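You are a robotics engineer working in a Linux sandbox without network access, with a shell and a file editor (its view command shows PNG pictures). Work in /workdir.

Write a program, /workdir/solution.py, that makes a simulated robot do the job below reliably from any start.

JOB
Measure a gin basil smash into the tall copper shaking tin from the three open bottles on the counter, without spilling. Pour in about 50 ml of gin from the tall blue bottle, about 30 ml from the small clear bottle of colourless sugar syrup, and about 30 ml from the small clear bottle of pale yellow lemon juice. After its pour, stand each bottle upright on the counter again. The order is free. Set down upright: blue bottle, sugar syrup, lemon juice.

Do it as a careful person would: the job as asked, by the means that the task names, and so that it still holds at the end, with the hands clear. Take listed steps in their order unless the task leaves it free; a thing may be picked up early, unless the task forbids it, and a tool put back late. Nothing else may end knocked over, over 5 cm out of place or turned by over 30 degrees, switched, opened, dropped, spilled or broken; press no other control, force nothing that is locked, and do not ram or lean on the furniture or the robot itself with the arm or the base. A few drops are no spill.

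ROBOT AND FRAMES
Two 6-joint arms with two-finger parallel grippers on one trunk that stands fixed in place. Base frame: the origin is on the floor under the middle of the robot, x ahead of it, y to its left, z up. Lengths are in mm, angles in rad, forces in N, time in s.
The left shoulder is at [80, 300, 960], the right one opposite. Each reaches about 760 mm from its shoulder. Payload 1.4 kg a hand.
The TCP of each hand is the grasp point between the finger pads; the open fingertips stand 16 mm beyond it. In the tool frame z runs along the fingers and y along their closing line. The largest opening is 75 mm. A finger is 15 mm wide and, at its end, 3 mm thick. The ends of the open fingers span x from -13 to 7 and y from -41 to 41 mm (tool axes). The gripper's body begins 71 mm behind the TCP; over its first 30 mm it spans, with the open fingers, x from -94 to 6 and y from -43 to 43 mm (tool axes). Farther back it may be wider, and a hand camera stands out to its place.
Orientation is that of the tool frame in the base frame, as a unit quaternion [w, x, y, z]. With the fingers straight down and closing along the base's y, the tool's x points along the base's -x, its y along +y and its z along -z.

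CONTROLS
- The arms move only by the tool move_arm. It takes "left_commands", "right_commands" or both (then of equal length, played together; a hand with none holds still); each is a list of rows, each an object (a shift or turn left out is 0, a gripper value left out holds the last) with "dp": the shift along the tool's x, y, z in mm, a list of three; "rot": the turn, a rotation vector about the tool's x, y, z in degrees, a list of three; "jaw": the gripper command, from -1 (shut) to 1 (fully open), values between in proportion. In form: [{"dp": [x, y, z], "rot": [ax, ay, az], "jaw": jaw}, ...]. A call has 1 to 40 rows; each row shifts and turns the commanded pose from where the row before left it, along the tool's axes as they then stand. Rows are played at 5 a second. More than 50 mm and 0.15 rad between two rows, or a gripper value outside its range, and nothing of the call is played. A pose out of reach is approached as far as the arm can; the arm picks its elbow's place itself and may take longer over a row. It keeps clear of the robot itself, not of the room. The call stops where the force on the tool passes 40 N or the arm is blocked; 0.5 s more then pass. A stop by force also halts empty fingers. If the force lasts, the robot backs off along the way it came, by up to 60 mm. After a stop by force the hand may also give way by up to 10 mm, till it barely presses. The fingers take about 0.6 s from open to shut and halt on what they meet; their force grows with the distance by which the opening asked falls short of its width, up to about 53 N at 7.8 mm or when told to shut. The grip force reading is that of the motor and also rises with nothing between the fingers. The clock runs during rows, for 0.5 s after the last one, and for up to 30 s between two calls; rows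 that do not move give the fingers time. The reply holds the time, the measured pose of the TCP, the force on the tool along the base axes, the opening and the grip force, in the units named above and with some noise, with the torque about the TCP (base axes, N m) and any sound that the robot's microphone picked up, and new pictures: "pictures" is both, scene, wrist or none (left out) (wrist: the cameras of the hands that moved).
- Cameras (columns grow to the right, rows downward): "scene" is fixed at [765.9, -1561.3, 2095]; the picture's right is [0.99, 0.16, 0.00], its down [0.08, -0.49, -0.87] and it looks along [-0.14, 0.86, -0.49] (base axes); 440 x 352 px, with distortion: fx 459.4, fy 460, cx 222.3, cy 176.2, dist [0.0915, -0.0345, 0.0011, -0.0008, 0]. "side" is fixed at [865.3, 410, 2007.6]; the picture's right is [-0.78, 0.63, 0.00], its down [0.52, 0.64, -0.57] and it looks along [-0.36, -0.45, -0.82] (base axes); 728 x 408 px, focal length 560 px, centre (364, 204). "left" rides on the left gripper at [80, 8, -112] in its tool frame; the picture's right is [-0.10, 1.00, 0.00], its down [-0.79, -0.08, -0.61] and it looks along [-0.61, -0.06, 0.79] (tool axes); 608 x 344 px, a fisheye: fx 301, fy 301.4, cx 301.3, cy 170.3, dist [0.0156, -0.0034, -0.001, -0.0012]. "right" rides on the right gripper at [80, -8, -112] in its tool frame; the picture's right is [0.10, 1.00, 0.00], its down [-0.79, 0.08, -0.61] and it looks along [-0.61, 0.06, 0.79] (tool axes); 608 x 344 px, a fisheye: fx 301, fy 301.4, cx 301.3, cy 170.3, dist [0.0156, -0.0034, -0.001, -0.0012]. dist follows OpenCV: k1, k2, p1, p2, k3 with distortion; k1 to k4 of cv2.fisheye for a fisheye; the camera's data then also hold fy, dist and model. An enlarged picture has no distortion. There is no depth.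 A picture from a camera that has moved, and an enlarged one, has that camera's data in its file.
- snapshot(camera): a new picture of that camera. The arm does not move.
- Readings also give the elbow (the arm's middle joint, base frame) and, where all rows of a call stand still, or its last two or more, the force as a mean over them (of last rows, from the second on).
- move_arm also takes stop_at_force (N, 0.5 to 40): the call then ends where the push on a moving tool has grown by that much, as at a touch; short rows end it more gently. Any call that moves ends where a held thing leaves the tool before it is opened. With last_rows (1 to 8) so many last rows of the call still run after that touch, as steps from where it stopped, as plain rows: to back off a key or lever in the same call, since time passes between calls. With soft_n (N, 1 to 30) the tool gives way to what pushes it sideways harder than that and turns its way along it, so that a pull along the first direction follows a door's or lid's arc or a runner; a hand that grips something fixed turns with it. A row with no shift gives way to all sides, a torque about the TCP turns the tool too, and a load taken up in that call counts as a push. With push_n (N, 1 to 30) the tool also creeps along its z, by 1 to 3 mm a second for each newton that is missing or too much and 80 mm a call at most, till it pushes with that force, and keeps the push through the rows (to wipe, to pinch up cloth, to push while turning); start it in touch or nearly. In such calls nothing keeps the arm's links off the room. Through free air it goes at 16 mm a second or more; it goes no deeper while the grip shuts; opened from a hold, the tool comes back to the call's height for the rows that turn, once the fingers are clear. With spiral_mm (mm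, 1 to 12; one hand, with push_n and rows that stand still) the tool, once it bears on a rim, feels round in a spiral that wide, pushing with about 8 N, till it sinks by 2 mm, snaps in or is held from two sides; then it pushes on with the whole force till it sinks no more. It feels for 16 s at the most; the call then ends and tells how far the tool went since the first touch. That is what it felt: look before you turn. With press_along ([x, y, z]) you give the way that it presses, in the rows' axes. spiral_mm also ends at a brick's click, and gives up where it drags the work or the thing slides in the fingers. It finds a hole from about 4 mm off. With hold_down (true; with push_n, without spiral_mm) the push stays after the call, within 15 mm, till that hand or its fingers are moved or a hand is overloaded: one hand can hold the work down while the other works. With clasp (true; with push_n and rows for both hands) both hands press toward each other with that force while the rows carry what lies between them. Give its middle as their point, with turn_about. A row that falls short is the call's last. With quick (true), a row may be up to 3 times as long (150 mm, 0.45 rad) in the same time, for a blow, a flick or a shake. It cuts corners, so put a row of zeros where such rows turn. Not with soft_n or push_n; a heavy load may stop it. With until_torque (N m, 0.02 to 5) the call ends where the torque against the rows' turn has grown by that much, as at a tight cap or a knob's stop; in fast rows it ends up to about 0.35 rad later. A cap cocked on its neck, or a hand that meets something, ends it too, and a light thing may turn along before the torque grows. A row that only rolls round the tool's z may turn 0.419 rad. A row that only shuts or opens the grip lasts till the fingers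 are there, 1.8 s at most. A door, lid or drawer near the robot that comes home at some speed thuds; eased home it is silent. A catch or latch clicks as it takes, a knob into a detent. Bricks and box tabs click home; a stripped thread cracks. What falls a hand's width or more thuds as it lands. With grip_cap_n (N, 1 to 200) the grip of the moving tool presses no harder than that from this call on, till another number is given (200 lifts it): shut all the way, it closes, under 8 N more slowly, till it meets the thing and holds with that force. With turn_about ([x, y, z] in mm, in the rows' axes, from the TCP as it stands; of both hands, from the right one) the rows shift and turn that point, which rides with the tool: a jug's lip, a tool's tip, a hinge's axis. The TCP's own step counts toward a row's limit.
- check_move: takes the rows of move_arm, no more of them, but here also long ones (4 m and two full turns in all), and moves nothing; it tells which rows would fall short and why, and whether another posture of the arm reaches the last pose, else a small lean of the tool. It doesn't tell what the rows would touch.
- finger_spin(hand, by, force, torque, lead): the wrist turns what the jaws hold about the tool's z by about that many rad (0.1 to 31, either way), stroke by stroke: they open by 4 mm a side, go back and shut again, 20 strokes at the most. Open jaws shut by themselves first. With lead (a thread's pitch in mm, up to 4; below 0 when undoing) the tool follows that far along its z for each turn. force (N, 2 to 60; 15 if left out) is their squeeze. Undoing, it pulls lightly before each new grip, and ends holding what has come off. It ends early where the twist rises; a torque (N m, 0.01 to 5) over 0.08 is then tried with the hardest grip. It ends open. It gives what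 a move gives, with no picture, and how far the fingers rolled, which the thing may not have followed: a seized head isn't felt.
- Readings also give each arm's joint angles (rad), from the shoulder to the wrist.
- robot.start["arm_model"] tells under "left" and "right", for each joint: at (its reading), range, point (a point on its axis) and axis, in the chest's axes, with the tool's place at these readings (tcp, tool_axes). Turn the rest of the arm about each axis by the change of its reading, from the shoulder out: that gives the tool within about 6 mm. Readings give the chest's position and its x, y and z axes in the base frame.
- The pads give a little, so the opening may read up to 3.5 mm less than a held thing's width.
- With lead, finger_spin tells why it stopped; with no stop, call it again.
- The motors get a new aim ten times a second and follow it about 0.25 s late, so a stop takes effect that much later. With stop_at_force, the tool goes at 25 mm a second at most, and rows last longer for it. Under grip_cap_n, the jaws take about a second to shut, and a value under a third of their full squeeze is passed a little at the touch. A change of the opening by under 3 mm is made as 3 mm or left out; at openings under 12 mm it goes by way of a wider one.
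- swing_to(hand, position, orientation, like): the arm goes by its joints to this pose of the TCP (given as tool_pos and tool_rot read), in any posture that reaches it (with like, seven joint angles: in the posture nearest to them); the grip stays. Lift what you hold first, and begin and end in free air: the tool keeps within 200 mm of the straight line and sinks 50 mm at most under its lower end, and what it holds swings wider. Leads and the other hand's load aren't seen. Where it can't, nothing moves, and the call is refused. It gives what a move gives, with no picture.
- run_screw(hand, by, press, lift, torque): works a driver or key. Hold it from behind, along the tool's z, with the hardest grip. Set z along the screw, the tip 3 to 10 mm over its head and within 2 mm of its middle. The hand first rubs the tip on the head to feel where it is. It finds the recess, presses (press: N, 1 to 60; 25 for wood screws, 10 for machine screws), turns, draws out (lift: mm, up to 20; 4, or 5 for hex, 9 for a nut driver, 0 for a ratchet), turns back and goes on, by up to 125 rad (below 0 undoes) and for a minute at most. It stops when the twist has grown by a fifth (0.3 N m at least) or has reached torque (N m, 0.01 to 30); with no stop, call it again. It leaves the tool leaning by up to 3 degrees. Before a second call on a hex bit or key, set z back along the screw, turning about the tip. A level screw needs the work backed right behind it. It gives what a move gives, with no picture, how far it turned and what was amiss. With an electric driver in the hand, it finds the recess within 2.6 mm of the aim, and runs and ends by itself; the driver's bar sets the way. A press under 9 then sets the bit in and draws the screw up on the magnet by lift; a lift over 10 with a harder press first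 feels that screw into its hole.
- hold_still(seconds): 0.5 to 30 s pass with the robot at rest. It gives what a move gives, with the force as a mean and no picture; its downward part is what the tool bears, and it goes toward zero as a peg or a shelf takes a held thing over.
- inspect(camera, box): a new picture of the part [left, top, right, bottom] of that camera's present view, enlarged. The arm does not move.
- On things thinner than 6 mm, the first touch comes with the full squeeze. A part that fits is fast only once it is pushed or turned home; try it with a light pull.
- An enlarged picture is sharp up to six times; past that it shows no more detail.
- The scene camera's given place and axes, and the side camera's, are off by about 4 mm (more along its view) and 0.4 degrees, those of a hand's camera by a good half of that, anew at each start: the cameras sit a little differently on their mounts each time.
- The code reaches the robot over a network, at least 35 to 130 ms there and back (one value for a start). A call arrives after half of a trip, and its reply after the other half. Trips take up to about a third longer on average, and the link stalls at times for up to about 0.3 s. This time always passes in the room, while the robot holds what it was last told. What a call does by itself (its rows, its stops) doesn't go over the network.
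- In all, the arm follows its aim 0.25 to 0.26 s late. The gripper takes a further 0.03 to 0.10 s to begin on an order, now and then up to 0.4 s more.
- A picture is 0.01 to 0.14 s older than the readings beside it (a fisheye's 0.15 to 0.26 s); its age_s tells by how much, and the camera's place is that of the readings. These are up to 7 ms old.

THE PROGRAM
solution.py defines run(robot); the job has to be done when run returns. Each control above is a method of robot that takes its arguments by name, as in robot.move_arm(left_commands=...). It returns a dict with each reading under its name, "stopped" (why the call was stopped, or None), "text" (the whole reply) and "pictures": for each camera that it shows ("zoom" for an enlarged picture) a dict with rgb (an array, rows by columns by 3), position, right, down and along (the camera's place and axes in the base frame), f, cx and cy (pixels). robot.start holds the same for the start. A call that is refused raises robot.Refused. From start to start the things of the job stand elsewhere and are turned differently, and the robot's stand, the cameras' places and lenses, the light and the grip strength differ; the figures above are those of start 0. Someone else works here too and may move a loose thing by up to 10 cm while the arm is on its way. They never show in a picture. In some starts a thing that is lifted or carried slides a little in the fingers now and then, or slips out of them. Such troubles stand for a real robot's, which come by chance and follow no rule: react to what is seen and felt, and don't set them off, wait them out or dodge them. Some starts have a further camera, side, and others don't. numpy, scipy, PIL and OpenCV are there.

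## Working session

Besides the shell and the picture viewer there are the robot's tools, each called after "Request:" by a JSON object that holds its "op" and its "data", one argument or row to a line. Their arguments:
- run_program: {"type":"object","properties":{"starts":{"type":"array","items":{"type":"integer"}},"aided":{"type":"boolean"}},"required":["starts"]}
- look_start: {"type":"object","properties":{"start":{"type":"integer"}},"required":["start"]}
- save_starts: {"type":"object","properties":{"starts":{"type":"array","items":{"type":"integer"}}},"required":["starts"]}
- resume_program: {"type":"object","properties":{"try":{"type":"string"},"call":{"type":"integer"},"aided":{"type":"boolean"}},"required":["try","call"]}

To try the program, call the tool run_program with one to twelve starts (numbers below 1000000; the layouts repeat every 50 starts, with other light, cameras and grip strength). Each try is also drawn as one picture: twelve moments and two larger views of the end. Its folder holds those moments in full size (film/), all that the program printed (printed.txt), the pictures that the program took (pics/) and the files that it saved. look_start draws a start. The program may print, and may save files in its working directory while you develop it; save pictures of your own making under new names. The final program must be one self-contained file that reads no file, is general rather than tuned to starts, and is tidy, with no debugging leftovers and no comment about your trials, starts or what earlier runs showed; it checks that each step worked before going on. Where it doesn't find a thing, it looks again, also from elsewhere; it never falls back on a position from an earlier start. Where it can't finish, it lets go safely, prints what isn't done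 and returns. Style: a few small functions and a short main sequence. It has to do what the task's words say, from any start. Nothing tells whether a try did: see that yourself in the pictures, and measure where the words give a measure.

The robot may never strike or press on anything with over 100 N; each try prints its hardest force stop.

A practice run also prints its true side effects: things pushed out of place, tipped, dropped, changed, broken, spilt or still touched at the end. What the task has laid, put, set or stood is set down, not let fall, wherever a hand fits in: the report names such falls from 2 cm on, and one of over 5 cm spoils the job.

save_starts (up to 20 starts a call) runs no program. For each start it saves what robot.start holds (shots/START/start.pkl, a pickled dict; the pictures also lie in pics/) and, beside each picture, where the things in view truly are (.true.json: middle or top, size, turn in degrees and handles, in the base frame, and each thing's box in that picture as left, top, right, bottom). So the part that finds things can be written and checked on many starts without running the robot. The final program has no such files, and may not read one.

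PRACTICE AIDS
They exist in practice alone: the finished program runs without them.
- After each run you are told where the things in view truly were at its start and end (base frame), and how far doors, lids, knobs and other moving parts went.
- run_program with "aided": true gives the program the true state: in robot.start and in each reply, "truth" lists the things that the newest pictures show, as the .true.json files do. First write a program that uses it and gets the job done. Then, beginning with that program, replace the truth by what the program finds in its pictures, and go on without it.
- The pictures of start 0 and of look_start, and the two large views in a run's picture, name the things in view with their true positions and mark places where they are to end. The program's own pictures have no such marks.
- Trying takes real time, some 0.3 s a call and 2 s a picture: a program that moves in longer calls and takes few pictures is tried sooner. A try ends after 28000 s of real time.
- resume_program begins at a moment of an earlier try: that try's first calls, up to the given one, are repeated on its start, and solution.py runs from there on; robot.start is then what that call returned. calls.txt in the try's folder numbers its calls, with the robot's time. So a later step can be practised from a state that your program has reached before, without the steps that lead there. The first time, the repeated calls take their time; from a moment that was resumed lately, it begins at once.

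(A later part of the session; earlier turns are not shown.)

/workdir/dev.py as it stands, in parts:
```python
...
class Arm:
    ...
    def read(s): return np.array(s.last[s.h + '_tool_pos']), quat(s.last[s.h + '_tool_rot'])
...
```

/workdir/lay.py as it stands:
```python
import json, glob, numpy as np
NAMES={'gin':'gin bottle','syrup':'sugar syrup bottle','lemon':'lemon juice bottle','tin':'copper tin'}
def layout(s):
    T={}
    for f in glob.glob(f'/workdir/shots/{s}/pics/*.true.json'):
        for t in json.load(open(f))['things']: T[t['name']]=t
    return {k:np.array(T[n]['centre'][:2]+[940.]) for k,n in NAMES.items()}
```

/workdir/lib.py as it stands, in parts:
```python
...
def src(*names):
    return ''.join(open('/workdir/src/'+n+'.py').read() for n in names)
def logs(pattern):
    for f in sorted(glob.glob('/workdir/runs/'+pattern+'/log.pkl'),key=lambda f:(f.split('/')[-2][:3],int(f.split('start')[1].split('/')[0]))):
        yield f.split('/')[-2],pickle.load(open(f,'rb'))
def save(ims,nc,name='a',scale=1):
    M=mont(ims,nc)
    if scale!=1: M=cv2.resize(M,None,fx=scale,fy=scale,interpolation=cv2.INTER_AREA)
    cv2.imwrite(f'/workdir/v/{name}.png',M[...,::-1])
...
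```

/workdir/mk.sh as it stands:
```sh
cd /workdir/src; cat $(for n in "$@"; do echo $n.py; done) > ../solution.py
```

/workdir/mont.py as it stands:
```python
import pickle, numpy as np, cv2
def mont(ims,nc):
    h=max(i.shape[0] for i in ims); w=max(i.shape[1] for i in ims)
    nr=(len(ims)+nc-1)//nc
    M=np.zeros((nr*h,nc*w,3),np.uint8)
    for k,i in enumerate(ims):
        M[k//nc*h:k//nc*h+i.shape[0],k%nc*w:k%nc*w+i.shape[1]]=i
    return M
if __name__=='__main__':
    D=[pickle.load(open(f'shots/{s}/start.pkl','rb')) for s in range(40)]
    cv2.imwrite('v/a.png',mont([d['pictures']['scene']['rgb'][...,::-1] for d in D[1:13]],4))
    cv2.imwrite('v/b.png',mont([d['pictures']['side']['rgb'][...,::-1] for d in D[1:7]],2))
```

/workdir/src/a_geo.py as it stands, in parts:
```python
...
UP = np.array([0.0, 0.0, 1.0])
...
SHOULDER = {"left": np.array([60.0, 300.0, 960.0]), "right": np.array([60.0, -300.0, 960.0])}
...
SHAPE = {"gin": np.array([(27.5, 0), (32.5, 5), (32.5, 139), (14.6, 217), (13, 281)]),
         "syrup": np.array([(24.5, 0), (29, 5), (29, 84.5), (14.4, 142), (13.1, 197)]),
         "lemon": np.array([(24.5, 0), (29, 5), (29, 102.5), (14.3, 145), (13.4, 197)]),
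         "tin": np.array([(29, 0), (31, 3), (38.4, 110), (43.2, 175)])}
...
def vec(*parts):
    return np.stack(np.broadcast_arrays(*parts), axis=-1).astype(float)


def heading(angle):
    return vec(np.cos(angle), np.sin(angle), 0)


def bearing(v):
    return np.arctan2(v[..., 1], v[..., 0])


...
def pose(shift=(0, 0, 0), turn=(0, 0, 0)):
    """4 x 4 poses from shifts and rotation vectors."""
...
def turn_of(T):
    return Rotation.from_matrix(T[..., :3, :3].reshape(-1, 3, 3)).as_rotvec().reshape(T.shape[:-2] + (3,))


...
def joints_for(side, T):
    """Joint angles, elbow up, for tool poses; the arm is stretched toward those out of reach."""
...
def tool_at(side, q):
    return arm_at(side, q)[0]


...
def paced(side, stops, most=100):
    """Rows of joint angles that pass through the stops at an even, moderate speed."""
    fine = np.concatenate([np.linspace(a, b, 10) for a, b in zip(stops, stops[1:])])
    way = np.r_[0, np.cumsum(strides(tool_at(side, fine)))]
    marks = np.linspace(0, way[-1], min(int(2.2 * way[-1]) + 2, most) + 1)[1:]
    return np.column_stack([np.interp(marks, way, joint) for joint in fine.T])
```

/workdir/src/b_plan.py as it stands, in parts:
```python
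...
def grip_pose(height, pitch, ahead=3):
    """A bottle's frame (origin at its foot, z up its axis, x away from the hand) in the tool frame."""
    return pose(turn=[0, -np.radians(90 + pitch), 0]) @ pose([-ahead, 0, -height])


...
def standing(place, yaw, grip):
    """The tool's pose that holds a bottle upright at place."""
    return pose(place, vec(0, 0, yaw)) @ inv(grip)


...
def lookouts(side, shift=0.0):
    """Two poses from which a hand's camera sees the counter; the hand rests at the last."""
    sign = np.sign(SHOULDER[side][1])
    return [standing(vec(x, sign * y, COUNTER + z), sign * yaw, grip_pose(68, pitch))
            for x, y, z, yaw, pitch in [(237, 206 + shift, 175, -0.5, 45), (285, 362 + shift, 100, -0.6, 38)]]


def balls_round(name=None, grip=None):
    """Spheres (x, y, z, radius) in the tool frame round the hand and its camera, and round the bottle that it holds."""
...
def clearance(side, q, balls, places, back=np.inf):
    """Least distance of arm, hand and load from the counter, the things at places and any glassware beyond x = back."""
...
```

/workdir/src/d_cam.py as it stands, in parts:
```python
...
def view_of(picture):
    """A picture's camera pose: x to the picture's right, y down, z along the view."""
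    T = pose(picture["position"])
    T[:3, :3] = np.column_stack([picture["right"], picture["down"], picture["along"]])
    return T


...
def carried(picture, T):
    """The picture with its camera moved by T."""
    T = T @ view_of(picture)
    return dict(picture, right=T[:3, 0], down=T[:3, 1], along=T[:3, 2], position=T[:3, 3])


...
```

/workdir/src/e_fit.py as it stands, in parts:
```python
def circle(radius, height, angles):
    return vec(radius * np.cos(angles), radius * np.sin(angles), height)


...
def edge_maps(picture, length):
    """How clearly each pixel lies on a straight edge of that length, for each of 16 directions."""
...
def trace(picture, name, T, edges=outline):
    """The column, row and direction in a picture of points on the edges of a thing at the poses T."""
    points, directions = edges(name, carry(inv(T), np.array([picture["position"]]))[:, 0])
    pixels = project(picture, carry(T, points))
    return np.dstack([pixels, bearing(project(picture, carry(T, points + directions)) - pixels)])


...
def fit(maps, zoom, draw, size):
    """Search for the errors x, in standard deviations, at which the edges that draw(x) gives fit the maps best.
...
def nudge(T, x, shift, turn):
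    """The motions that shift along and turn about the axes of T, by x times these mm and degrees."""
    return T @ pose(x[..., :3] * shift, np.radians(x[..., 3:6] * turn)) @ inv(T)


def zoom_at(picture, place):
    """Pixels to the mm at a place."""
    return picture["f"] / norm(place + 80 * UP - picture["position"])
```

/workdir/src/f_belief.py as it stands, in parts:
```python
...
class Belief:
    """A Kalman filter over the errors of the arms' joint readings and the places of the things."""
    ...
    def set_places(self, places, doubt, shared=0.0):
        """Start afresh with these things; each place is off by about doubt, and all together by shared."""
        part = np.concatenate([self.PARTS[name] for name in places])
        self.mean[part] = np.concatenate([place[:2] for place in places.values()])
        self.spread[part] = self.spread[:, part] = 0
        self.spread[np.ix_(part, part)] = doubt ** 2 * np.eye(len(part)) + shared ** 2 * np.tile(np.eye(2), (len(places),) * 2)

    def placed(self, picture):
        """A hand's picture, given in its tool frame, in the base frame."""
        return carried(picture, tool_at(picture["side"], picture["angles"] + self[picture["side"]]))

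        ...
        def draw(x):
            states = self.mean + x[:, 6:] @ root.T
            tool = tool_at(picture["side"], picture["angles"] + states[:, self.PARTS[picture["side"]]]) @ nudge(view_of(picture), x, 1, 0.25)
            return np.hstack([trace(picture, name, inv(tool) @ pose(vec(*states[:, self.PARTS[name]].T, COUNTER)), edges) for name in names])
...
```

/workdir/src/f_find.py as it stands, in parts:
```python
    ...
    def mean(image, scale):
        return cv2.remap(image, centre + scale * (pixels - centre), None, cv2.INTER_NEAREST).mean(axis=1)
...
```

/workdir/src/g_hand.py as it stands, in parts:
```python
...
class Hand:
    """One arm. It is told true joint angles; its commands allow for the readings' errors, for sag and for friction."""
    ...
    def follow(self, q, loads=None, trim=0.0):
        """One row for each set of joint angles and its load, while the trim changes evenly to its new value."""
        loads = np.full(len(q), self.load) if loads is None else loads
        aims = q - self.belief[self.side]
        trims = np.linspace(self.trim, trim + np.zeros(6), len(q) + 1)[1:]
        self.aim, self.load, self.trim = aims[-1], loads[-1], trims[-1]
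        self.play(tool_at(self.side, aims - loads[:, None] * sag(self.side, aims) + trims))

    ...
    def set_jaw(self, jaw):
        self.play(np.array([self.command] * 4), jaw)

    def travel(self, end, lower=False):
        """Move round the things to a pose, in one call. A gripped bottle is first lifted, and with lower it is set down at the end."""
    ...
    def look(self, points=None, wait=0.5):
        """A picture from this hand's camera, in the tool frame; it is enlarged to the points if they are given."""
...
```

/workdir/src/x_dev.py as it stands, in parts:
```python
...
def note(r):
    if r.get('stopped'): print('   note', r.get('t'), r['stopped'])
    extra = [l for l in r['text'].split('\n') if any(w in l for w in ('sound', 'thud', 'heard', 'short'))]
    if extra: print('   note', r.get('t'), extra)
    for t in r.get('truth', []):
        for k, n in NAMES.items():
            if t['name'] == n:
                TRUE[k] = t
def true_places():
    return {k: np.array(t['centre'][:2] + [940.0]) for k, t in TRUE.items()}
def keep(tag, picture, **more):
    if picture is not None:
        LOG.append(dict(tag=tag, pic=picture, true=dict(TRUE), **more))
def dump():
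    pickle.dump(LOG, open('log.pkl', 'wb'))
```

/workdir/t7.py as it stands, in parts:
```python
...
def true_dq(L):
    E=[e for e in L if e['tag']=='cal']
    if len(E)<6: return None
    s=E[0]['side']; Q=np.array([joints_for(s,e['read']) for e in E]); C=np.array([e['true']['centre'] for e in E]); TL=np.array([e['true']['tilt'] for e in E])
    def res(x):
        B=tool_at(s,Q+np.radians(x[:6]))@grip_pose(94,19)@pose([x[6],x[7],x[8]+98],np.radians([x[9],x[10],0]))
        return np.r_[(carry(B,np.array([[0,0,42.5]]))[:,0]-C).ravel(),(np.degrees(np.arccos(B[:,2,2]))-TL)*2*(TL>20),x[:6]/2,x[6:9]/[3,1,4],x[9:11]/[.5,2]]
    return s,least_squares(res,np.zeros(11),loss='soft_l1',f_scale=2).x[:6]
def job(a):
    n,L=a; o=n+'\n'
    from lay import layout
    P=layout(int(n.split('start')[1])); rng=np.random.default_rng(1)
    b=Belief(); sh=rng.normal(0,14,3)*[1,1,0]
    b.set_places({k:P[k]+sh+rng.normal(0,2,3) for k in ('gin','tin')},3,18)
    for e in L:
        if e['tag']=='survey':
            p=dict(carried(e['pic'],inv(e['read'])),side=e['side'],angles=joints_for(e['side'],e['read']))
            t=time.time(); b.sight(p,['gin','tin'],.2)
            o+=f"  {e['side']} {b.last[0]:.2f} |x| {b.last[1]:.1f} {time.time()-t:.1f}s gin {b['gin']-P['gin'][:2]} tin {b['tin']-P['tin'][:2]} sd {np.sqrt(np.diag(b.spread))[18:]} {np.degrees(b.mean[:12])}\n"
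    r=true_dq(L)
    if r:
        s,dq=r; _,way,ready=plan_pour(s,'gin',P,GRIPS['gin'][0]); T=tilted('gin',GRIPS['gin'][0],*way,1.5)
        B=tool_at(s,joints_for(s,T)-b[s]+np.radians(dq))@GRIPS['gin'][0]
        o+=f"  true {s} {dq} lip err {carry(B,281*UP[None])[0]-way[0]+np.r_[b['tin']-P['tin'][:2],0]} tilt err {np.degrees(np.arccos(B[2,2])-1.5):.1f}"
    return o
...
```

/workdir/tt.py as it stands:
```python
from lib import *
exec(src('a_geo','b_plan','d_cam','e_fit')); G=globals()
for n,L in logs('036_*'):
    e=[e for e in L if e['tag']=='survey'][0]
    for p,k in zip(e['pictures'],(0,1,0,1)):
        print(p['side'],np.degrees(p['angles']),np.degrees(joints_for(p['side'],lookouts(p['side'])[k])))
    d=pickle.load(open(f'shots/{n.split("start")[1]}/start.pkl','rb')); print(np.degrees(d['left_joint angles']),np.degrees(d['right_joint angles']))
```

```bash
cd /workdir && sed -e 's/b.set_places({k:P\[k\]+sh+rng.normal(0,2,3) for k in (.gin.,.tin.)},3,18)/b.set_places({k:P[k] for k in ("gin","tin")},.5,0)/' t7.py > tt.py && cat >> tt.py <<'EOF'
EOF
python3 - <<'EOF'
s=open('/workdir/tt.py').read()
s=s.replace("    r=true_dq(L)","""            if n.endswith(('13','17')):
                q=b.placed(p); im=None
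                for k in ('gin','tin'): im=draw(globals(),q,k,pose(P[k]),im=im,gamma=.5) if 0 else im
                im=cv2.resize((255*(q['rgb']/255.)**.55).astype(np.uint8),None,fx=3,fy=3,interpolation=cv2.INTER_CUBIC); U=[]
                for k in ('gin','tin'):
                    m=trace(q,k,pose(P[k])[None])[0,:,:2]*3+1; U.append(m)
                    for u,v in m: cv2.circle(im,(int(round(u)),int(round(v))),1,(255,255,0),-1)
                U=np.concatenate(U); c=((U.min(0)+U.max(0))/2).astype(int); im=np.pad(im,((400,400),(400,400),(0,0)))[c[1]+100:c[1]+700,c[0]+170:c[0]+630]
                cv2.imwrite(f'v/x_{n}_{e["side"]}{e["k"]}.png',im[::-1,::-1,::-1])
    r=true_dq(L)""")
s+="save([cv2.imread(f)[...,::-1] for f in sorted(glob.glob('v/x_033*'))],4)\n"
open('/workdir/tt.py','w').write(s)
EOF
OMP_NUM_THREADS=1 python3 tt.py | cut -c1-30,75-
```

```text
033_start1
  left 0.33 |x| 1.3 1.4s gin [.1  0.   1.4  0.1 -2.   0.   0.   0.   0.   0.   0. ]
  left 0.42 |x| 2.7 1.2s gin [.  -0.3  1.8  1.  -2.4  0.  -0.  -0.  -0.  -0.   0. ]
  right 0.29 |x| 1.9 1.4s gin   0.  -0.3  1.8  1.  -2.4 -0.1 -0.5 -0.4 -1.  -0.2  0.2]
  right 0.28 |x| 1.4 1.3s gin   0.  -0.3  1.8  1.  -2.4 -0.3 -0.4 -0.4 -1.1 -0.5  0.1]
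  true right [ 0.5  0.1 -0.9   err -0.5
033_start3
  left 0.43 |x| 2.1 1.4s gin [  0.1  2.  -0.1 -2.2  0.   0.   0.   0.   0.   0. ]
  left 0.34 |x| 3.2 1.3s gin [ 0.  -0.3  2.5  1.  -2.  -0.   0.  -0.   0.   0.   0. ]
  right 0.26 |x| 1.8 1.4s gin   0.  -0.3  2.5  1.  -2.  -0.  -0.1 -0.1 -0.9  0.3 -2.6]
  right 0.31 |x| 2.0 1.2s gin   0.  -0.3  2.5  1.  -2.   0.5 -0.6 -0.2 -0.5  0.9 -2.8]

033_start13
  left 0.44 |x| 3.1 1.3s gin [-0.9 -0.8 -3.7 -1.1 -0.4  0.   0.   0.   0.   0.   0. ]
  left 0.14 |x| 2.1 1.1s gin [-0.9 -0.8 -3.7 -1.1 -0.4  0.   0.   0.   0.   0.   0. ]
  right 0.31 |x| 2.1 1.4s gin  -0.9 -0.8 -3.7 -1.1 -0.4 -0.2 -0.7 -0.5 -0.3  0.7  1.9]
  right 0.30 |x| 1.9 1.3s gin  -0.9 -0.8 -3.7 -1.1 -0.5  0.3 -0.7 -0.4 -0.3  1.3  2.4]

033_start17
  left 0.38 |x| 3.8 1.4s gin [-0.8 -0.5 -1.6 -1.2  3.1  0.   0.   0.   0.   0.   0. ]
  left 0.38 |x| 3.2 1.3s gin [-1.2 -0.5 -1.3 -2.1  3.8  0.  -0.  -0.   0.  -0.  -0. ]
  right 0.37 |x| 2.0 1.3s gin  -1.2 -0.5 -1.3 -2.1  3.8 -0.3  0.3  0.2  0.2  1.5  2.8]
  right 0.33 |x| 1.2 1.3s gin  -1.2 -0.5 -1.3 -2.1  3.8 -0.1  0.1  0.2  0.3  1.7  2.7]
  true right [ 0.4  0.3 -0.    err 0.0
033_start20
  left 0.39 |x| 1.7 1.3s gin [.3 -0.1  2.3 -0.1  0.1  0.   0.   0.   0.   0.   0. ]
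  left 0.37 |x| 3.1 1.1s gin [.2 -0.4  2.7  1.1 -0.5 -0.   0.   0.   0.  -0.   0. ]
  right 0.31 |x| 1.3 1.2s gin 0.2 -0.4  2.7  1.1 -0.5 -0.2 -0.1  0.   1.5  1.6  1.2]
  right 0.32 |x| 1.4 1.2s gin .7 -0.2 -0.4  2.7  1.1 -0.5 -0.3 -0.1  0.   1.4  1.5  1.2]

033_start28
  left 0.33 |x| 2.0 1.2s gin [ 0.4  0.3  0.4 -1.   3.   0.   0.   0.   0.   0.   0. ]
  left 0.31 |x| 1.8 1.2s gin [ 0.3  0.3  0.6 -1.3  2.8 -0.  -0.  -0.   0.  -0.   0. ]
  right 0.30 |x| 2.0 1.3s gin   0.3  0.3  0.6 -1.3  2.8 -0.  -0.2 -0.2 -0.4 -0.6  0.1]
  right 0.41 |x| 2.5 1.2s gin   0.3  0.3  0.6 -1.3  2.8 -0.1 -1.1 -0.5  0.6 -0.7 -0.4]
  true left [-0.6  1.  -0.3  1err -0.4
```

View /workdir/v/a.png

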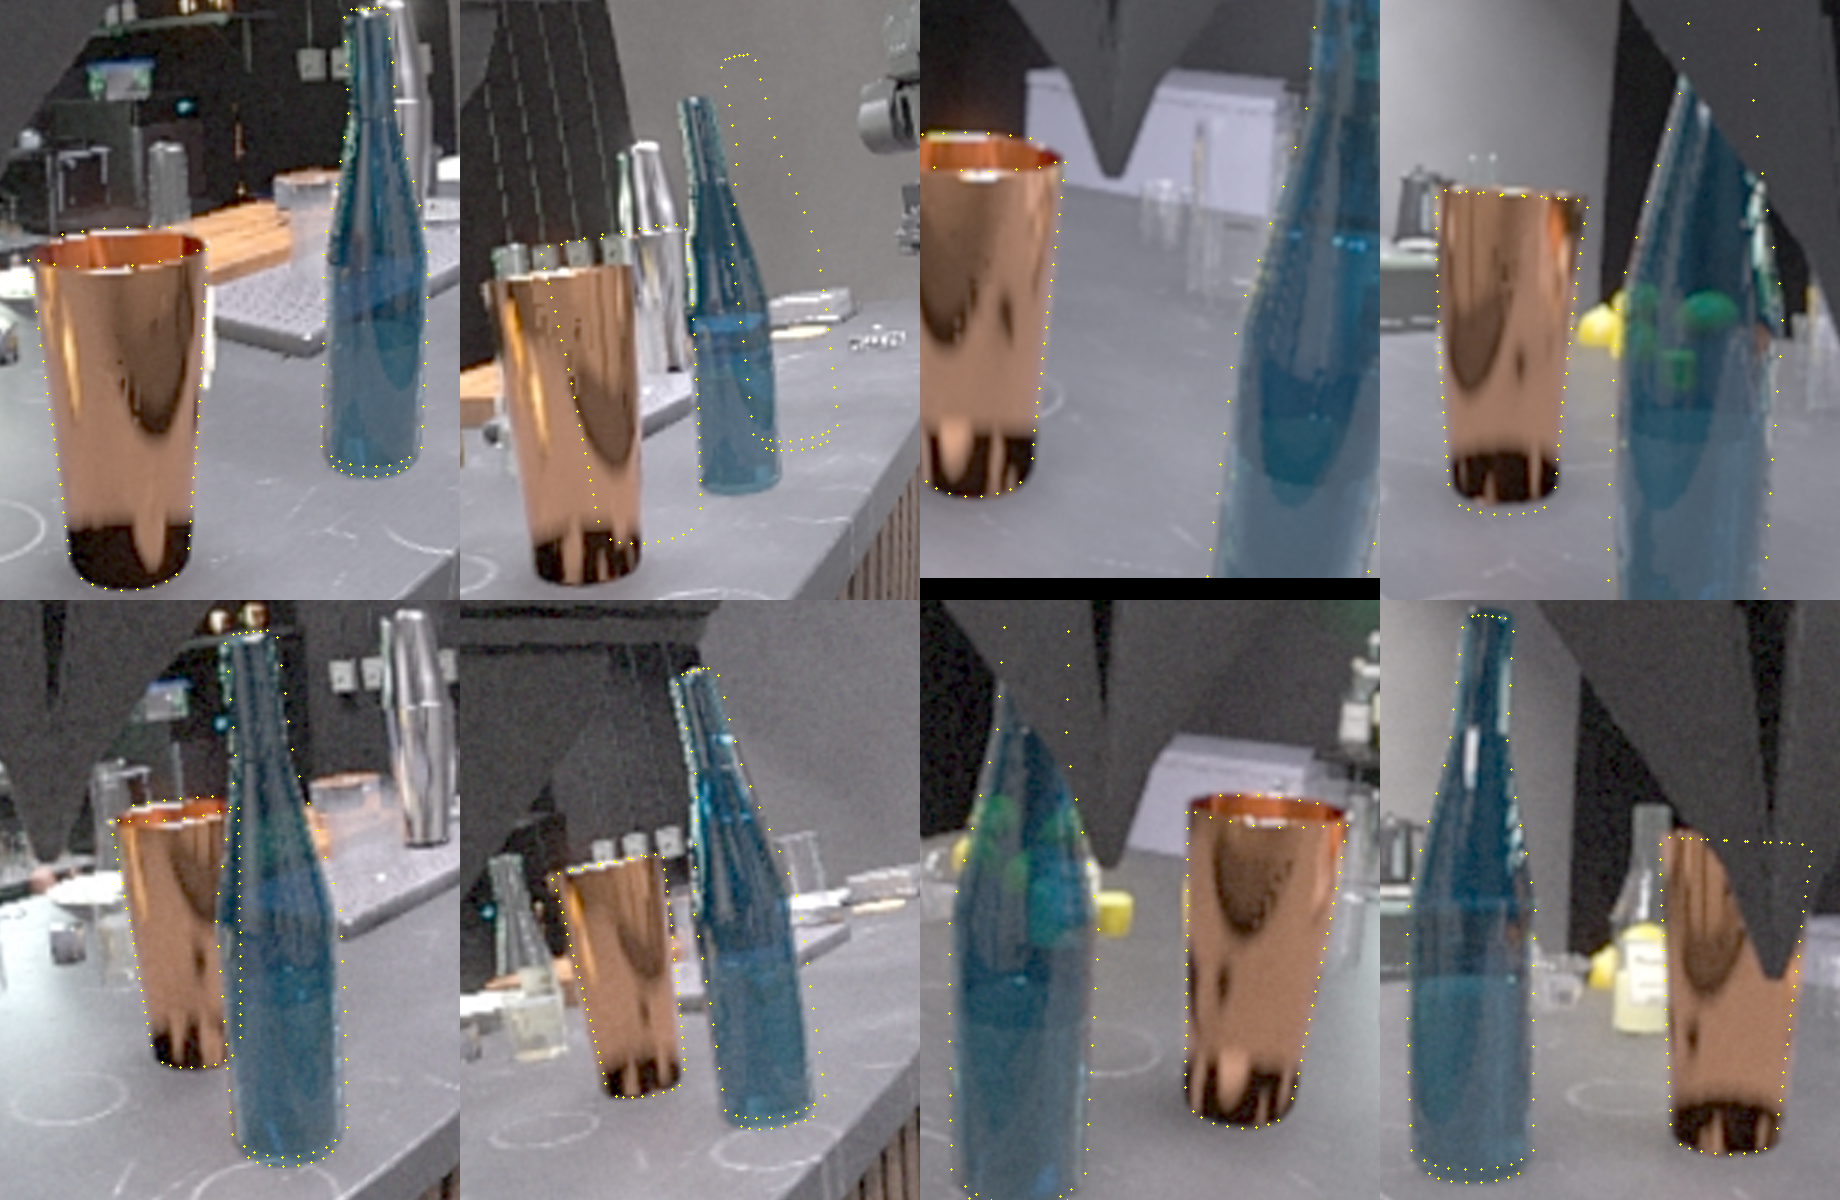

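```bash
cd /workdir && cat > src/x_t.py <<'EOF'
def run(robot):
    note(robot.start); b = Belief(); P = true_places(); b.set_places(P, 1)
    hands = {s: Hand(robot, s, b) for s in SHOULDER}; rng = np.random.default_rng(3)
    try:
        for s, h in hands.items():
            h.set_jaw(-1)
            def rec(k):
                keep('cal', h.look(wait=1), k=k, command=h.command)
            for k in (0, 1, 0):
                h.follow(paced(s, [h.aim, joints_for(s, lookouts(s)[k])])); rec(k)
            n = 0
            while n < 10:
                a = bearing(P['tin'] - SHOULDER[s]) + rng.uniform(-.3, .7) * np.sign(SHOULDER[s][1])
                spot = SHOULDER[s] + rng.uniform(260, 460) * heading(a) + rng.uniform(10, 170) * UP
                T = standing(spot, bearing((P['tin'] + P['gin']) / 2 - spot) + rng.uniform(-.3, .3), grip_pose(68, rng.uniform(23, 40)))
                if clearance(s, joints_for(s, T), balls_round(), P) < 50: continue
                h.travel(T); rec(2); n += 1
            h.travel(lookouts(s)[1]); rec(1)
    except Trouble as e:
        print('TROUBLE', e)
    finally:
        dump()
EOF
sh mk.sh a_geo b_plan d_cam e_fit f_belief g_hand x_dev x_t
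```

```text
(no output)
```

Request:
{"op": "run_program", "data": {
  "starts": [13,17,28,3],
  "aided": true
}}

```text
start 13: the program ran to its end; ended at 142 s after 88 calls; force stops 0; side effects: none; picture: runs/037_start13/film.png
truly, at the start (base frame, mm): gin bottle middle [424.0, -193.0, 1080.0], turned -109.0 degrees; copper tin middle [453.0, -8.0, 1028.0], turned -170.0 degrees; mixing counter top [690.0, -550.0, 940.0], turned -90.0 degrees; sugar syrup bottle middle [612.0, -198.0, 1038.0], turned -38.0 degrees; lemon juice bottle middle [539.0, 165.0, 1038.0], turned -160.0 degrees; double rocks glass middle [650.0, -460.0, 1014.0], turned -90.0 degrees; drip grate top [668.0, -535.0, 962.0], turned -90.0 degrees
truly, at the end (base frame, mm): gin bottle middle [424.0, -193.0, 1080.0], turned -109.0 degrees; copper tin middle [453.0, -8.0, 1028.0], turned -170.0 degrees; mixing counter top [690.0, -550.0, 940.0], turned -90.0 degrees; sugar syrup bottle middle [612.0, -198.0, 1038.0], turned -38.0 degrees; lemon juice bottle middle [539.0, 165.0, 1038.0], turned -160.0 degrees; double rocks glass middle [650.0, -460.0, 1014.0], turned -90.0 degrees; lemon juicer middle [690.0, 330.0, 973.0], turned -90.0 degrees

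start 17: the program ran to its end; ended at 120 s after 88 calls; force stops 0; side effects: none; picture: runs/037_start17/film.png
truly, at the start (base frame, mm): gin bottle middle [434.0, -60.0, 1080.0], turned 169.0 degrees; copper tin middle [571.0, -119.0, 1028.0], turned 112.0 degrees; sugar syrup bottle middle [732.0, -194.0, 1038.0], turned 0.0 degrees; lemon juice bottle middle [732.0, 109.0, 1038.0], turned -24.0 degrees; lemon juicer middle [740.0, 280.0, 973.0], turned -90.0 degrees
truly, at the end (base frame, mm): gin bottle middle [434.0, -60.0, 1080.0], turned 169.0 degrees; copper tin middle [571.0, -119.0, 1028.0], turned 112.0 degrees; mixing counter top [740.0, -600.0, 940.0], turned -90.0 degrees; sugar syrup bottle middle [732.0, -194.0, 1038.0], turned 0.0 degrees; lemon juice bottle middle [732.0, 109.0, 1038.0], turned -24.0 degrees

start 28: the program ran to its end; ended at 119 s after 88 calls; force stops 0; side effects: none; picture: runs/037_start28/film.png
truly, at the start (base frame, mm): gin bottle middle [460.0, -48.0, 1080.0], turned -140.0 degrees; copper tin middle [634.0, 25.0, 1028.0], turned 19.0 degrees; mixing counter top [740.0, -500.0, 940.0], turned -90.0 degrees; sugar syrup bottle middle [502.0, -225.0, 1038.0], turned -162.0 degrees; lemon juice bottle middle [577.0, 196.0, 1038.0], turned -79.0 degrees; lemon juicer middle [740.0, 380.0, 973.0], turned -90.0 degrees
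truly, at the end (base frame, mm): gin bottle middle [460.0, -48.0, 1080.0], turned -140.0 degrees; copper tin middle [634.0, 25.0, 1028.0], turned 19.0 degrees; mixing counter top [740.0, -500.0, 940.0], turned -90.0 degrees; sugar syrup bottle middle [502.0, -225.0, 1038.0], turned -162.0 degrees; lemon juice bottle middle [577.0, 196.0, 1038.0], turned -79.0 degrees; double rocks glass middle [700.0, -410.0, 1014.0], turned -90.0 degrees

start 3: the program ran to its end; ended at 122 s after 88 calls; force stops 0; side effects: none; picture: runs/037_start3/film.png
truly, at the start (base frame, mm): gin bottle middle [416.0, -59.0, 1080.0], turned 152.0 degrees; copper tin middle [579.0, 87.0, 1028.0], turned 3.0 degrees; sugar syrup bottle middle [590.0, -219.0, 1038.0], turned -103.0 degrees; lemon juice bottle middle [526.0, 282.0, 1038.0], turned -22.0 degrees; lemon juicer middle [690.0, 380.0, 973.0], turned -90.0 degrees; double rocks glass middle [650.0, -410.0, 1014.0], turned -90.0 degrees; spring strainer middle [450.0, -852.0, 950.0], turned -90.0 degrees
truly, at the end (base frame, mm): gin bottle middle [416.0, -59.0, 1080.0], turned 152.0 degrees; copper tin middle [579.0, 87.0, 1028.0], turned 3.0 degrees; mixing counter top [690.0, -500.0, 940.0], turned -90.0 degrees; sugar syrup bottle middle [590.0, -219.0, 1038.0], turned -103.0 degrees; lemon juice bottle middle [526.0, 282.0, 1038.0], turned -22.0 degrees; double rocks glass middle [650.0, -410.0, 1014.0], turned -90.0 degrees; lemon juicer middle [690.0, 380.0, 973.0], turned -90.0 degrees; drip grate top [668.0, -485.0, 962.0], turned -90.0 degrees; shaker tin middle [675.0, -575.0, 1050.0], turned -90.0 degrees
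```

```bash
cd /workdir && cat > t8.py <<'EOF'
from lib import *
from lay import layout
from multiprocessing import Pool
cv2.setNumThreads(1)
exec(src('a_geo','b_plan','d_cam','e_fit','f_belief'))
def job(a):
    n,L=a; P=layout(int(n.split('start')[1])); R=[]
    for e in L:
        p=e['pic']; T=tool_at(p['side'],p['angles']); C=T@view_of(p); C0=pose(C[:3,3],vec(0,0,bearing(T[:3,2])))
        q=carried(p,T); maps=edge_maps(p,3)
        mv=lambda x: nudge(C0,x,np.array([12,8,8]),np.array([3,3.5,2.5]))
        dr=lambda x: np.hstack([trace(q,k,inv(mv(x))@pose(P[k])) for k in SHAPE])
        x,s,W=fit(maps,zoom_at(q,P['tin']),dr,6)
        R.append(dict(side=p['side'],q=p['angles'],lens=view_of(p),true=mv(x)@C,x=x,W=W,s=s,k=e['k'],C0=C0,C=C))
    return n,R
OUT=dict(Pool(2).map(job,list(logs('037*')))); pickle.dump(OUT,open('cal.pkl','wb'))
EOF
OMP_NUM_THREADS=1 python3 t8.py; cat > tt.py <<'EOF'
from lib import *
from scipy.optimize import least_squares
exec(src('a_geo','b_plan','d_cam'))
OUT=pickle.load(open('cal.pkl','rb')); S=np.array([12,8,8,3,3.5,2.5])
for n,RR in OUT.items():
  for side in SHOULDER:
    R=[r for r in RR if r['side']==side]
    def pred(y,r):
        C=tool_at(side,r['q']+np.radians(y[:6]))@r['lens']@pose(y[6:9],np.radians(y[9:12]))
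        D=inv(r['C0'])@C@inv(r['C'])@r['C0']; return np.r_[D[:3,3],np.degrees(turn_of(D))]/S
    def res(y):
        o=[y[:6]/[1,1,1,3,3,3],y[6:9]/2,y[9:]/.25]
        for r in R:
            if r['s']>.2: o.append(np.linalg.cholesky(inv(inv(r['W']+1e-3*np.eye(6))+np.diag((np.array([.5,.5,.5,.15,.15,.15])/S)**2))).T@(pred(y,r)-r['x']))
        return np.concatenate(o)
    y=least_squares(res,np.zeros(12),loss='soft_l1').x; print(n,side,'dq',y[:6],'mount',y[6:])
    if n.endswith(('13','17')):
      for r in R: print('  ',r['k'],np.degrees(r['q']).round(0),'%.2f'%r['s'],'raw',r['x']*S,'res',(r['x']-pred(y,r))*S)
    else: print('   rms',np.sqrt(np.mean([((r['x']-pred(y,r))*S)**2 for r in R if r['s']>.2],axis=0)))
EOF
python3 tt.py
```

```text
037_start3 left dq [ 1.1  1.1  0.2  2.4  1.9 -0.8] mount [ 4.6 -0.4  2.9 -0.4  0.2  0. ]
   rms [2.6 2.1 3.1 0.2 0.4 0.3]
037_start3 right dq [ 0.7  0.   0.4 -1.3  1.6 -1.6] mount [ 6.4  2.  -4.4 -0.3 -0.1 -0.2]
   rms [2.5 2.4 2.9 0.5 0.3 0.3]
037_start13 left dq [-0.9 -2.   0.8 -4.4  0.  -0.7] mount [-5.6  2.2 -7.2 -0.1  0.2  0.4]
   0 [-28. -28.  83.  80.  91.   1.] 0.35 raw [-2.3 -7.2  1.6 -0.1 -6.1 -0.2] res [-0.4  0.5 -0.5 -0.  -0.3 -0. ]
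   1 [ 40. -20.  99.  81. 139.  65.] 0.31 raw [-16.5   4.2   7.9   5.3  -1.9   0.3] res [-14.2   2.9   2.2   0.1  -0.1   0.6]
   0 [-27. -28.  84.  80.  91.   1.] 0.35 raw [-2.  -8.   0.4  0.1 -6.1 -0.2] res [-0.2 -0.4 -1.7  0.1 -0.4  0.1]
   2 [-59. -29. 106.  40.  72.  -8.] 0.15 raw [-5.4 -6.5 11.4  0.5 -4.7 -1.4] res [-2.2  4.7  5.   2.8  0.7 -1.1]
   2 [-15. -17. 120.  23. 133.  26.] 0.24 raw [-0.6 -9.2  6.3  4.6 -4.3  0.3] res [-1.4 -6.3 -2.2  0.7 -0.4  0.6]
   2 [-20.  -7.  96.  48. 126.  31.] 0.22 raw [ 2.2 -8.1  9.2  3.8 -3.5  0.4] res [ 1.6 -4.3  0.5 -0.   0.5  0.6]
   2 [-64.  13.  77.  47.  56. -31.] 0.30 raw [ -8.8 -15.5   5.2  -3.3  -3.9  -0.1] res [-2.8  0.2 -6.5  0.8  0.1  0.1]
   2 [-26. -35. 112.  42. 106.   9.] 0.16 raw [-12.3  -1.5  -3.4  -0.3  -4.3  -0.5] res [-11.6   5.4  -8.8  -1.6   1.2  -0.2]
   2 [  2.  -8.  87.  67. 146.  51.] 0.22 raw [-2.6 -3.5  2.2  4.8 -2.6  0.1] res [-1.3 -2.9 -5.9 -0.1 -0.5  0.4]
   2 [-10. -10.  84.  76. 135.  50.] 0.21 raw [ -6.5 -10.7   9.3   5.6  -2.6   0.8] res [-5.5 -9.4  1.9  0.8  0.1  1.1]
   2 [-31. -17. 113.  24. 114.  13.] 0.18 raw [ -6.  -18.8  16.6   2.4  -2.7   1.5] res [ -6.4 -11.9   8.2   0.2   2.5   1.8]
   2 [-18. -25. 114.  50. 127.  37.] 0.24 raw [ 4.1 -1.2 14.1  3.4 -2.8 -0.6] res [ 3.7  0.5  8.1 -0.6  1.  -0.3]
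   2 [-54. -19. 101.  49.  74. -14.] 0.29 raw [ -2.9 -17.8   1.9  -1.3  -5.5   0.1] res [-0.4 -5.9 -4.   0.9 -0.2  0.3]
   1 [ 40. -20.  99.  81. 139.  66.] 0.30 raw [-15.8   3.7   5.    5.   -2.    0.4] res [-13.5   2.3  -0.5  -0.2  -0.3   0.6]
037_start13 right dq [ 1.2 -0.4 -0.  -1.   2.5  4.3] mount [ 2.3  1.  -9.5 -0.2  0.1  0. ]
   0 [ 27. -27.  83.  81.  89.  -1.] 0.31 raw [-8.4 12.8  0.3  1.3 -2.  -3.6] res [-0.4  2.1 -2.  -0.  -0.3 -0.2]
   1 [-40. -20.  98.  82.  41. -65.] 0.29 raw [-14.6   6.    2.    1.7   1.3  -2.2] res [-4.3 -2.3 -1.7  0.4 -0.2  0. ]
   0 [ 27. -27.  83.  80.  88.  -2.] 0.32 raw [-8.2 13.   1.9  1.1 -1.8 -3.6] res [-0.2  2.2 -0.4 -0.2 -0.2 -0.2]
   2 [ 62. -24. 116.  46. 142.  41.] 0.32 raw [-10.5  16.1   1.9   4.3  -2.4  -2.6] res [-2.   2.   1.3  0.   0.1 -0.4]
   2 [ 17. -38. 127.  39.  78.  -9.] 0.28 raw [-4.7  9.5  0.9  2.  -1.4 -3. ] res [ 2.5 -1.9 -1.   0.4 -0.1  0.2]
   2 [ 50.  -7.  81.  64. 127.  34.] 0.23 raw [-10.1  16.2   1.1   3.5  -2.2  -3.3] res [-0.8  2.1 -0.4  0.   0.3 -0.6]
   2 [-17. -13. 105.  61.  43. -56.] 0.33 raw [-8.3  9.6  3.4  1.2  1.1 -2.4] res [ 0.3  0.7 -0.5 -0.  -0.1 -0. ]
   2 [-24.   0.  90.  82.  34. -82.] 0.29 raw [-10.6   8.8   3.7   1.8   2.3  -1.3] res [-1.4  0.7  0.3 -0.1  0.1  0.1]
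   2 [ 55. -19. 110.  43. 130.  33.] 0.32 raw [-9.4 15.9  2.9  3.6 -2.  -3.1] res [-0.6  1.6  1.8 -0.1  0.4 -0.5]
   2 [-17. -13.  85.  69.  35. -45.] 0.16 raw [-8.2 -8.6  4.3  2.2  1.1  0.2] res [  0.4 -18.3   3.    0.5   0.2   2.3]
   2 [ 68.  -5.  82.  81. 148.  64.] 0.21 raw [-8.3 14.8  9.2  4.4 -1.3 -1.8] res [ 0.8  0.9  8.6 -0.2  1.4 -0.2]
   2 [ 60. -37. 127.  36. 125.  23.] 0.32 raw [-6.4 11.3  3.3  3.6 -2.1 -2. ] res [ 1.4 -2.3  2.7 -0.1  0.1  0.7]
   2 [ 46. -24. 121.  39. 121.  28.] 0.32 raw [-8.8 14.6  0.2  3.  -2.6 -3. ] res [-0.8  0.6 -1.2 -0.  -0.2  0. ]
   1 [-40. -20.  99.  82.  41. -65.] 0.27 raw [-14.1   4.2   1.2   1.3   1.1  -1.7] res [-3.8 -4.1 -2.6 -0.  -0.5  0.5]
037_start17 left dq [-1.  -0.9  0.7 -2.4 -1.9  3.1] mount [-4.3  0.3 -7.  -0.1  0.1  0.2]
   0 [-26. -27.  83.  80.  92.   1.] 0.27 raw [-0.9 -2.8  0.9  4.1 -2.6 -1.2] res [ 2.6 -6.4  0.7  0.2  0.   0.6]
   1 [ 40. -20.  99.  81. 139.  65.] 0.32 raw [-9.4  4.4  3.1  5.7  0.9 -2. ] res [-3.  -3.4  0.5  0.2  0.   0.2]
   0 [-26. -28.  83.  80.  92.   2.] 0.28 raw [-2.6 -1.   1.1  3.9 -2.6 -1.3] res [ 0.9 -4.7  0.9  0.1 -0.   0.4]
   2 [-67. -26. 102.  44.  55. -18.] 0.15 raw [-3.1 -3.8  0.5  2.2 -2.9  0.1] res [ 2.  -3.7  0.2  0.2 -0.3  0.6]
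   2 [-24. -23. 125.  15. 111.  10.] 0.31 raw [-2.  -0.6  0.1  5.3 -2.3 -0.2] res [ 0.9 -3.  -1.1  0.5 -0.2  0.2]
   2 [-28. -14. 102.  39. 108.  13.] 0.31 raw [-1.5 -0.8  0.6  5.3 -2.  -0.6] res [ 1.6 -3.1 -1.3  0.6  0.1  0.5]
   2 [-67.  20.  66.  60.  49. -44.] 0.27 raw [-7.1 -2.8  7.7  2.1 -1.8 -1.5] res [ 0.3 -0.3  5.   0.8  1.1  0.1]
   2 [-38. -36. 112.  41.  84.  -3.] 0.23 raw [-9.  -6.  -0.9  2.9 -2.7  0.1] res [-5.5 -7.7 -0.8 -0.6  0.1  0.6]
   2 [ -2. -18.  96.  51. 135.  30.] 0.27 raw [-13.5   8.8   1.    5.1  -0.7  -0.9] res [-9.5  3.7 -0.7 -0.6  0.  -0.1]
   2 [  2.  20.  76.  62. 147.  65.] 0.34 raw [-0.4  7.1  0.6  5.8  0.6 -1.6] res [ 2.8 -0.2 -3.8  0.  -0.5  0.1]
   2 [-15. -17.  90.  64. 124.  32.] 0.30 raw [-0.6  2.1  7.8  5.8 -0.5 -1. ] res [ 3.5 -3.   5.4  0.4  0.4  0.4]
   2 [-41. -20. 114.  22.  88.  -1.] 0.17 raw [-6.8 -0.2  6.9  1.7 -2.1  0. ] res [-3.  -0.6  5.7 -1.9  0.6  0.5]
   2 [-52.   4.  71.  56.  72. -15.] 0.18 raw [-5.6  1.   6.   2.8 -2.5 -1.4] res [-0.4  2.1  3.7  0.1  0.5 -0.2]
   1 [ 40. -20.  99.  81. 139.  65.] 0.32 raw [-11.5   2.7   2.1   5.8   0.7  -1.8] res [-5.2 -5.1 -0.4  0.2 -0.2  0.4]
037_start17 right dq [0.5 0.2 0.1 0.6 2.  2.7] mount [-3.3 -1.1  3.7 -0.   0.1  0.2]
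   0 [ 28. -27.  83.  80.  90.  -0.] 0.29 raw [-1.1  4.   3.6  0.1  1.2 -2.8] res [-3.4  2.6  5.6 -0.6  0.3 -0.1]
   1 [-39. -19.  98.  82.  41. -65.] 0.33 raw [ 3.9  2.5  3.1  2.   2.5 -1.5] res [ 3.2 -1.3  4.5 -0.7  0.5  0.3]
   0 [ 27. -27.  82.  81.  89.  -1.] 0.28 raw [ 1.3  6.4  2.1  0.5  1.1 -3.3] res [-1.   4.9  4.1 -0.2  0.2 -0.5]
   2 [  8. -32. 120.  42.  75. -12.] 0.31 raw [ 3.1  2.  -3.   1.9  1.  -2.4] res [ 1.5 -0.6 -0.9  0.4 -0.2  0.2]
   2 [ 29. -20. 102.  47.  89.  -1.] 0.29 raw [ 3.1  2.4 -2.7  1.4  0.9 -2.9] res [ 1.1 -0.2 -0.3  0.3  0.  -0.2]
   2 [-13.   5.  93.  59.  28. -65.] 0.30 raw [ 4.   5.3 -6.1  3.2  1.2 -1.3] res [ 2.   0.6 -3.9  0.  -0.7 -0. ]
   2 [-11.   1.  80.  61.  30. -47.] 0.21 raw [-0.2  2.2 -5.2  3.1  1.4 -1.6] res [-2.6 -1.8 -3.   0.1 -0.4  0. ]
   2 [-14. -14.  90.  64.  40. -42.] 0.33 raw [ 0.6  2.4 -3.1  2.7  1.7 -1.5] res [-1.2 -1.2 -1.1  0.  -0.1  0.4]
   2 [ 11. -11.  97.  37.  69. -13.] 0.30 raw [ 1.9  3.8 -4.2  2.4  1.  -2.6] res [-0.4  0.2 -1.8  0.5 -0.2 -0.2]
   2 [  2.  -2. 104.  33.  49. -33.] 0.29 raw [ 2.1  2.7 -2.6  2.7  1.5 -1.8] res [-0.  -1.7 -0.2  0.4 -0.2  0.4]
   2 [  2.   2.  88.  52.  53. -36.] 0.32 raw [-2.1  0.3 -8.2  2.8  0.3 -2. ] res [-4.1 -3.9 -6.1  0.8 -1.4  0.3]
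   2 [ 21. -39. 127.  28.  87.  -1.] 0.32 raw [ 5.4  1.3 -4.6  1.9  0.6 -2.2] res [ 3.4 -1.1 -2.6  0.1 -0.3  0.1]
   2 [-13. -27. 120.  50.  50. -41.] 0.30 raw [-0.1 -0.2 -5.2  2.1  1.2 -1.5] res [-1.  -3.8 -3.5 -0.1 -0.5  0.7]
   1 [-40. -19.  98.  82.  41. -65.] 0.33 raw [ 3.1  3.9  3.1  2.1  2.5 -1.7] res [ 2.4  0.1  4.4 -0.6  0.5  0.1]
037_start28 left dq [-0.6  0.8 -0.1  1.2 -1.5  3.2] mount [ 0.9  0.3  3.  -0.2  0.   0. ]
   rms [3.8 3.6 3.6 0.4 0.5 0.4]
037_start28 right dq [-0.  -0.2  0.2 -1.  -1.  -0.2] mount [ 4.5  2.3 -8.1 -0.1 -0.2 -0.4]
   rms [1.6 1.9 2.9 0.3 0.4 0.2]
```

```bash
cd /workdir && python3 - <<'EOF'
import pickle,numpy as np
for s in (0,1,3,13,17,20,28,33):
    d=pickle.load(open(f'shots/{s}/start.pkl','rb'))
    for c in ('left','scene'):
        p=d['pictures'][c]; print(s,c,{k:v for k,v in p.items() if k in('f','fy','cx','cy','dist','model')})
print(d['arm_model']['left'])
EOF
```

```text
0 left {'f': 301.0, 'cx': 301.3, 'cy': 170.3, 'fy': 301.4, 'dist': array([ 0.0156, -0.0034, -0.001 , -0.0012]), 'model': 'fisheye'}
0 scene {'f': 459.4, 'cx': 222.3, 'cy': 176.2, 'fy': 460.0, 'dist': array([ 0.0915, -0.0345,  0.0011, -0.0008,  0.    ]), 'model': 'radial'}
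1 left {'f': 301.0, 'cx': 301.3, 'cy': 170.3, 'fy': 301.4, 'dist': array([ 0.0156, -0.0034, -0.001 , -0.0012]), 'model': 'fisheye'}
1 scene {'f': 459.4, 'cx': 222.3, 'cy': 176.2, 'fy': 460.0, 'dist': array([ 0.0915, -0.0345,  0.0011, -0.0008,  0.    ]), 'model': 'radial'}
3 left {'f': 301.0, 'cx': 301.3, 'cy': 170.3, 'fy': 301.4, 'dist': array([ 0.0156, -0.0034, -0.001 , -0.0012]), 'model': 'fisheye'}
3 scene {'f': 459.4, 'cx': 222.3, 'cy': 176.2, 'fy': 460.0, 'dist': array([ 0.0915, -0.0345,  0.0011, -0.0008,  0.    ]), 'model': 'radial'}
13 left {'f': 301.0, 'cx': 301.3, 'cy': 170.3, 'fy': 301.4, 'dist': array([ 0.0156, -0.0034, -0.001 , -0.0012]), 'model': 'fisheye'}
13 scene {'f': 459.4, 'cx': 222.3, 'cy': 176.2, 'fy': 460.0, 'dist': array([ 0.0915, -0.0345,  0.0011, -0.0008,  0.    ]), 'model': 'radial'}
17 left {'f': 301.0, 'cx': 301.3, 'cy': 170.3, 'fy': 301.4, 'dist': array([ 0.0156, -0.0034, -0.001 , -0.0012]), 'model': 'fisheye'}
17 scene {'f': 459.4, 'cx': 222.3, 'cy': 176.2, 'fy': 460.0, 'dist': array([ 0.0915, -0.0345,  0.0011, -0.0008,  0.    ]), 'model': 'radial'}
20 left {'f': 301.0, 'cx': 301.3, 'cy': 170.3, 'fy': 301.4, 'dist': array([ 0.0156, -0.0034, -0.001 , -0.0012]), 'model': 'fisheye'}
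20 scene {'f': 322.6, 'cx': 222.3, 'cy': 176.2, 'fy': 323.0, 'dist': array([ 0.0915, -0.0345,  0.0011, -0.0008,  0.    ]), 'model': 'radial'}
28 left {'f': 301.0, 'cx': 301.3, 'cy': 170.3, 'fy': 301.4, 'dist': array([ 0.0156, -0.0034, -0.001 , -0.0012]), 'model': 'fisheye'}
28 scene {'f': 459.4, 'cx': 222.3, 'cy': 176.2, 'fy': 460.0, 'dist': array([ 0.0915, -0.0345,  0.0011, -0.0008,  0.    ]), 'model': 'radial'}
33 left {'f': 301.0, 'cx': 301.3, 'cy': 170.3, 'fy': 301.4, 'dist': array([ 0.0156, -0.0034, -0.001 , -0.0012]), 'model': 'fisheye'}
33 scene {'f': 433.6, 'cx': 222.3, 'cy': 176.2, 'fy': 434.2, 'dist': array([ 0.0915, -0.0345,  0.0011, -0.0008,  0.    ]), 'model': 'radial'}
{'at': [-0.00087, 0.0836, 0.0, 1.52455, 1.51756, 1.57621, -0.00489], 'range': [[-2.58309, 3.01942], [-1.53589, 2.05949], [0.0, 0.0], [0.03491, 3.05433], [-1.53589, 1.53589], [0.03491, 3.10669], [-2.05949, 2.05949]], 'point': [[60.0, 300.0, -40.9], [80.0, 300.0, 0.0], [80.0, 300.0, 0.0], [102.1, 300.0, 263.1], [349.1, 300.2, 313.9], [389.8, 300.3, 240.5], [350.9, 300.4, 204.6]], 'axis': [[0.0, 0.0, -1.0], [-0.0008, 1.0, 0.0], [0.0, 0.0, 0.0], [-0.0008, 1.0, 0.0], [-0.0008, 1.0, 0.0], [0.9999, 0.0008, 0.0158], [-0.0158, -0.0055, 0.9999]], 'slides': [False, False, False, False, False, False, False], 'tcp': [308.9, 301.3, 72.9], 'tool_axes': [[-0.9999, 0.004, -0.0158], [0.0039, 1.0, 0.0055], [0.0158, 0.0055, -0.9999]]}
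```

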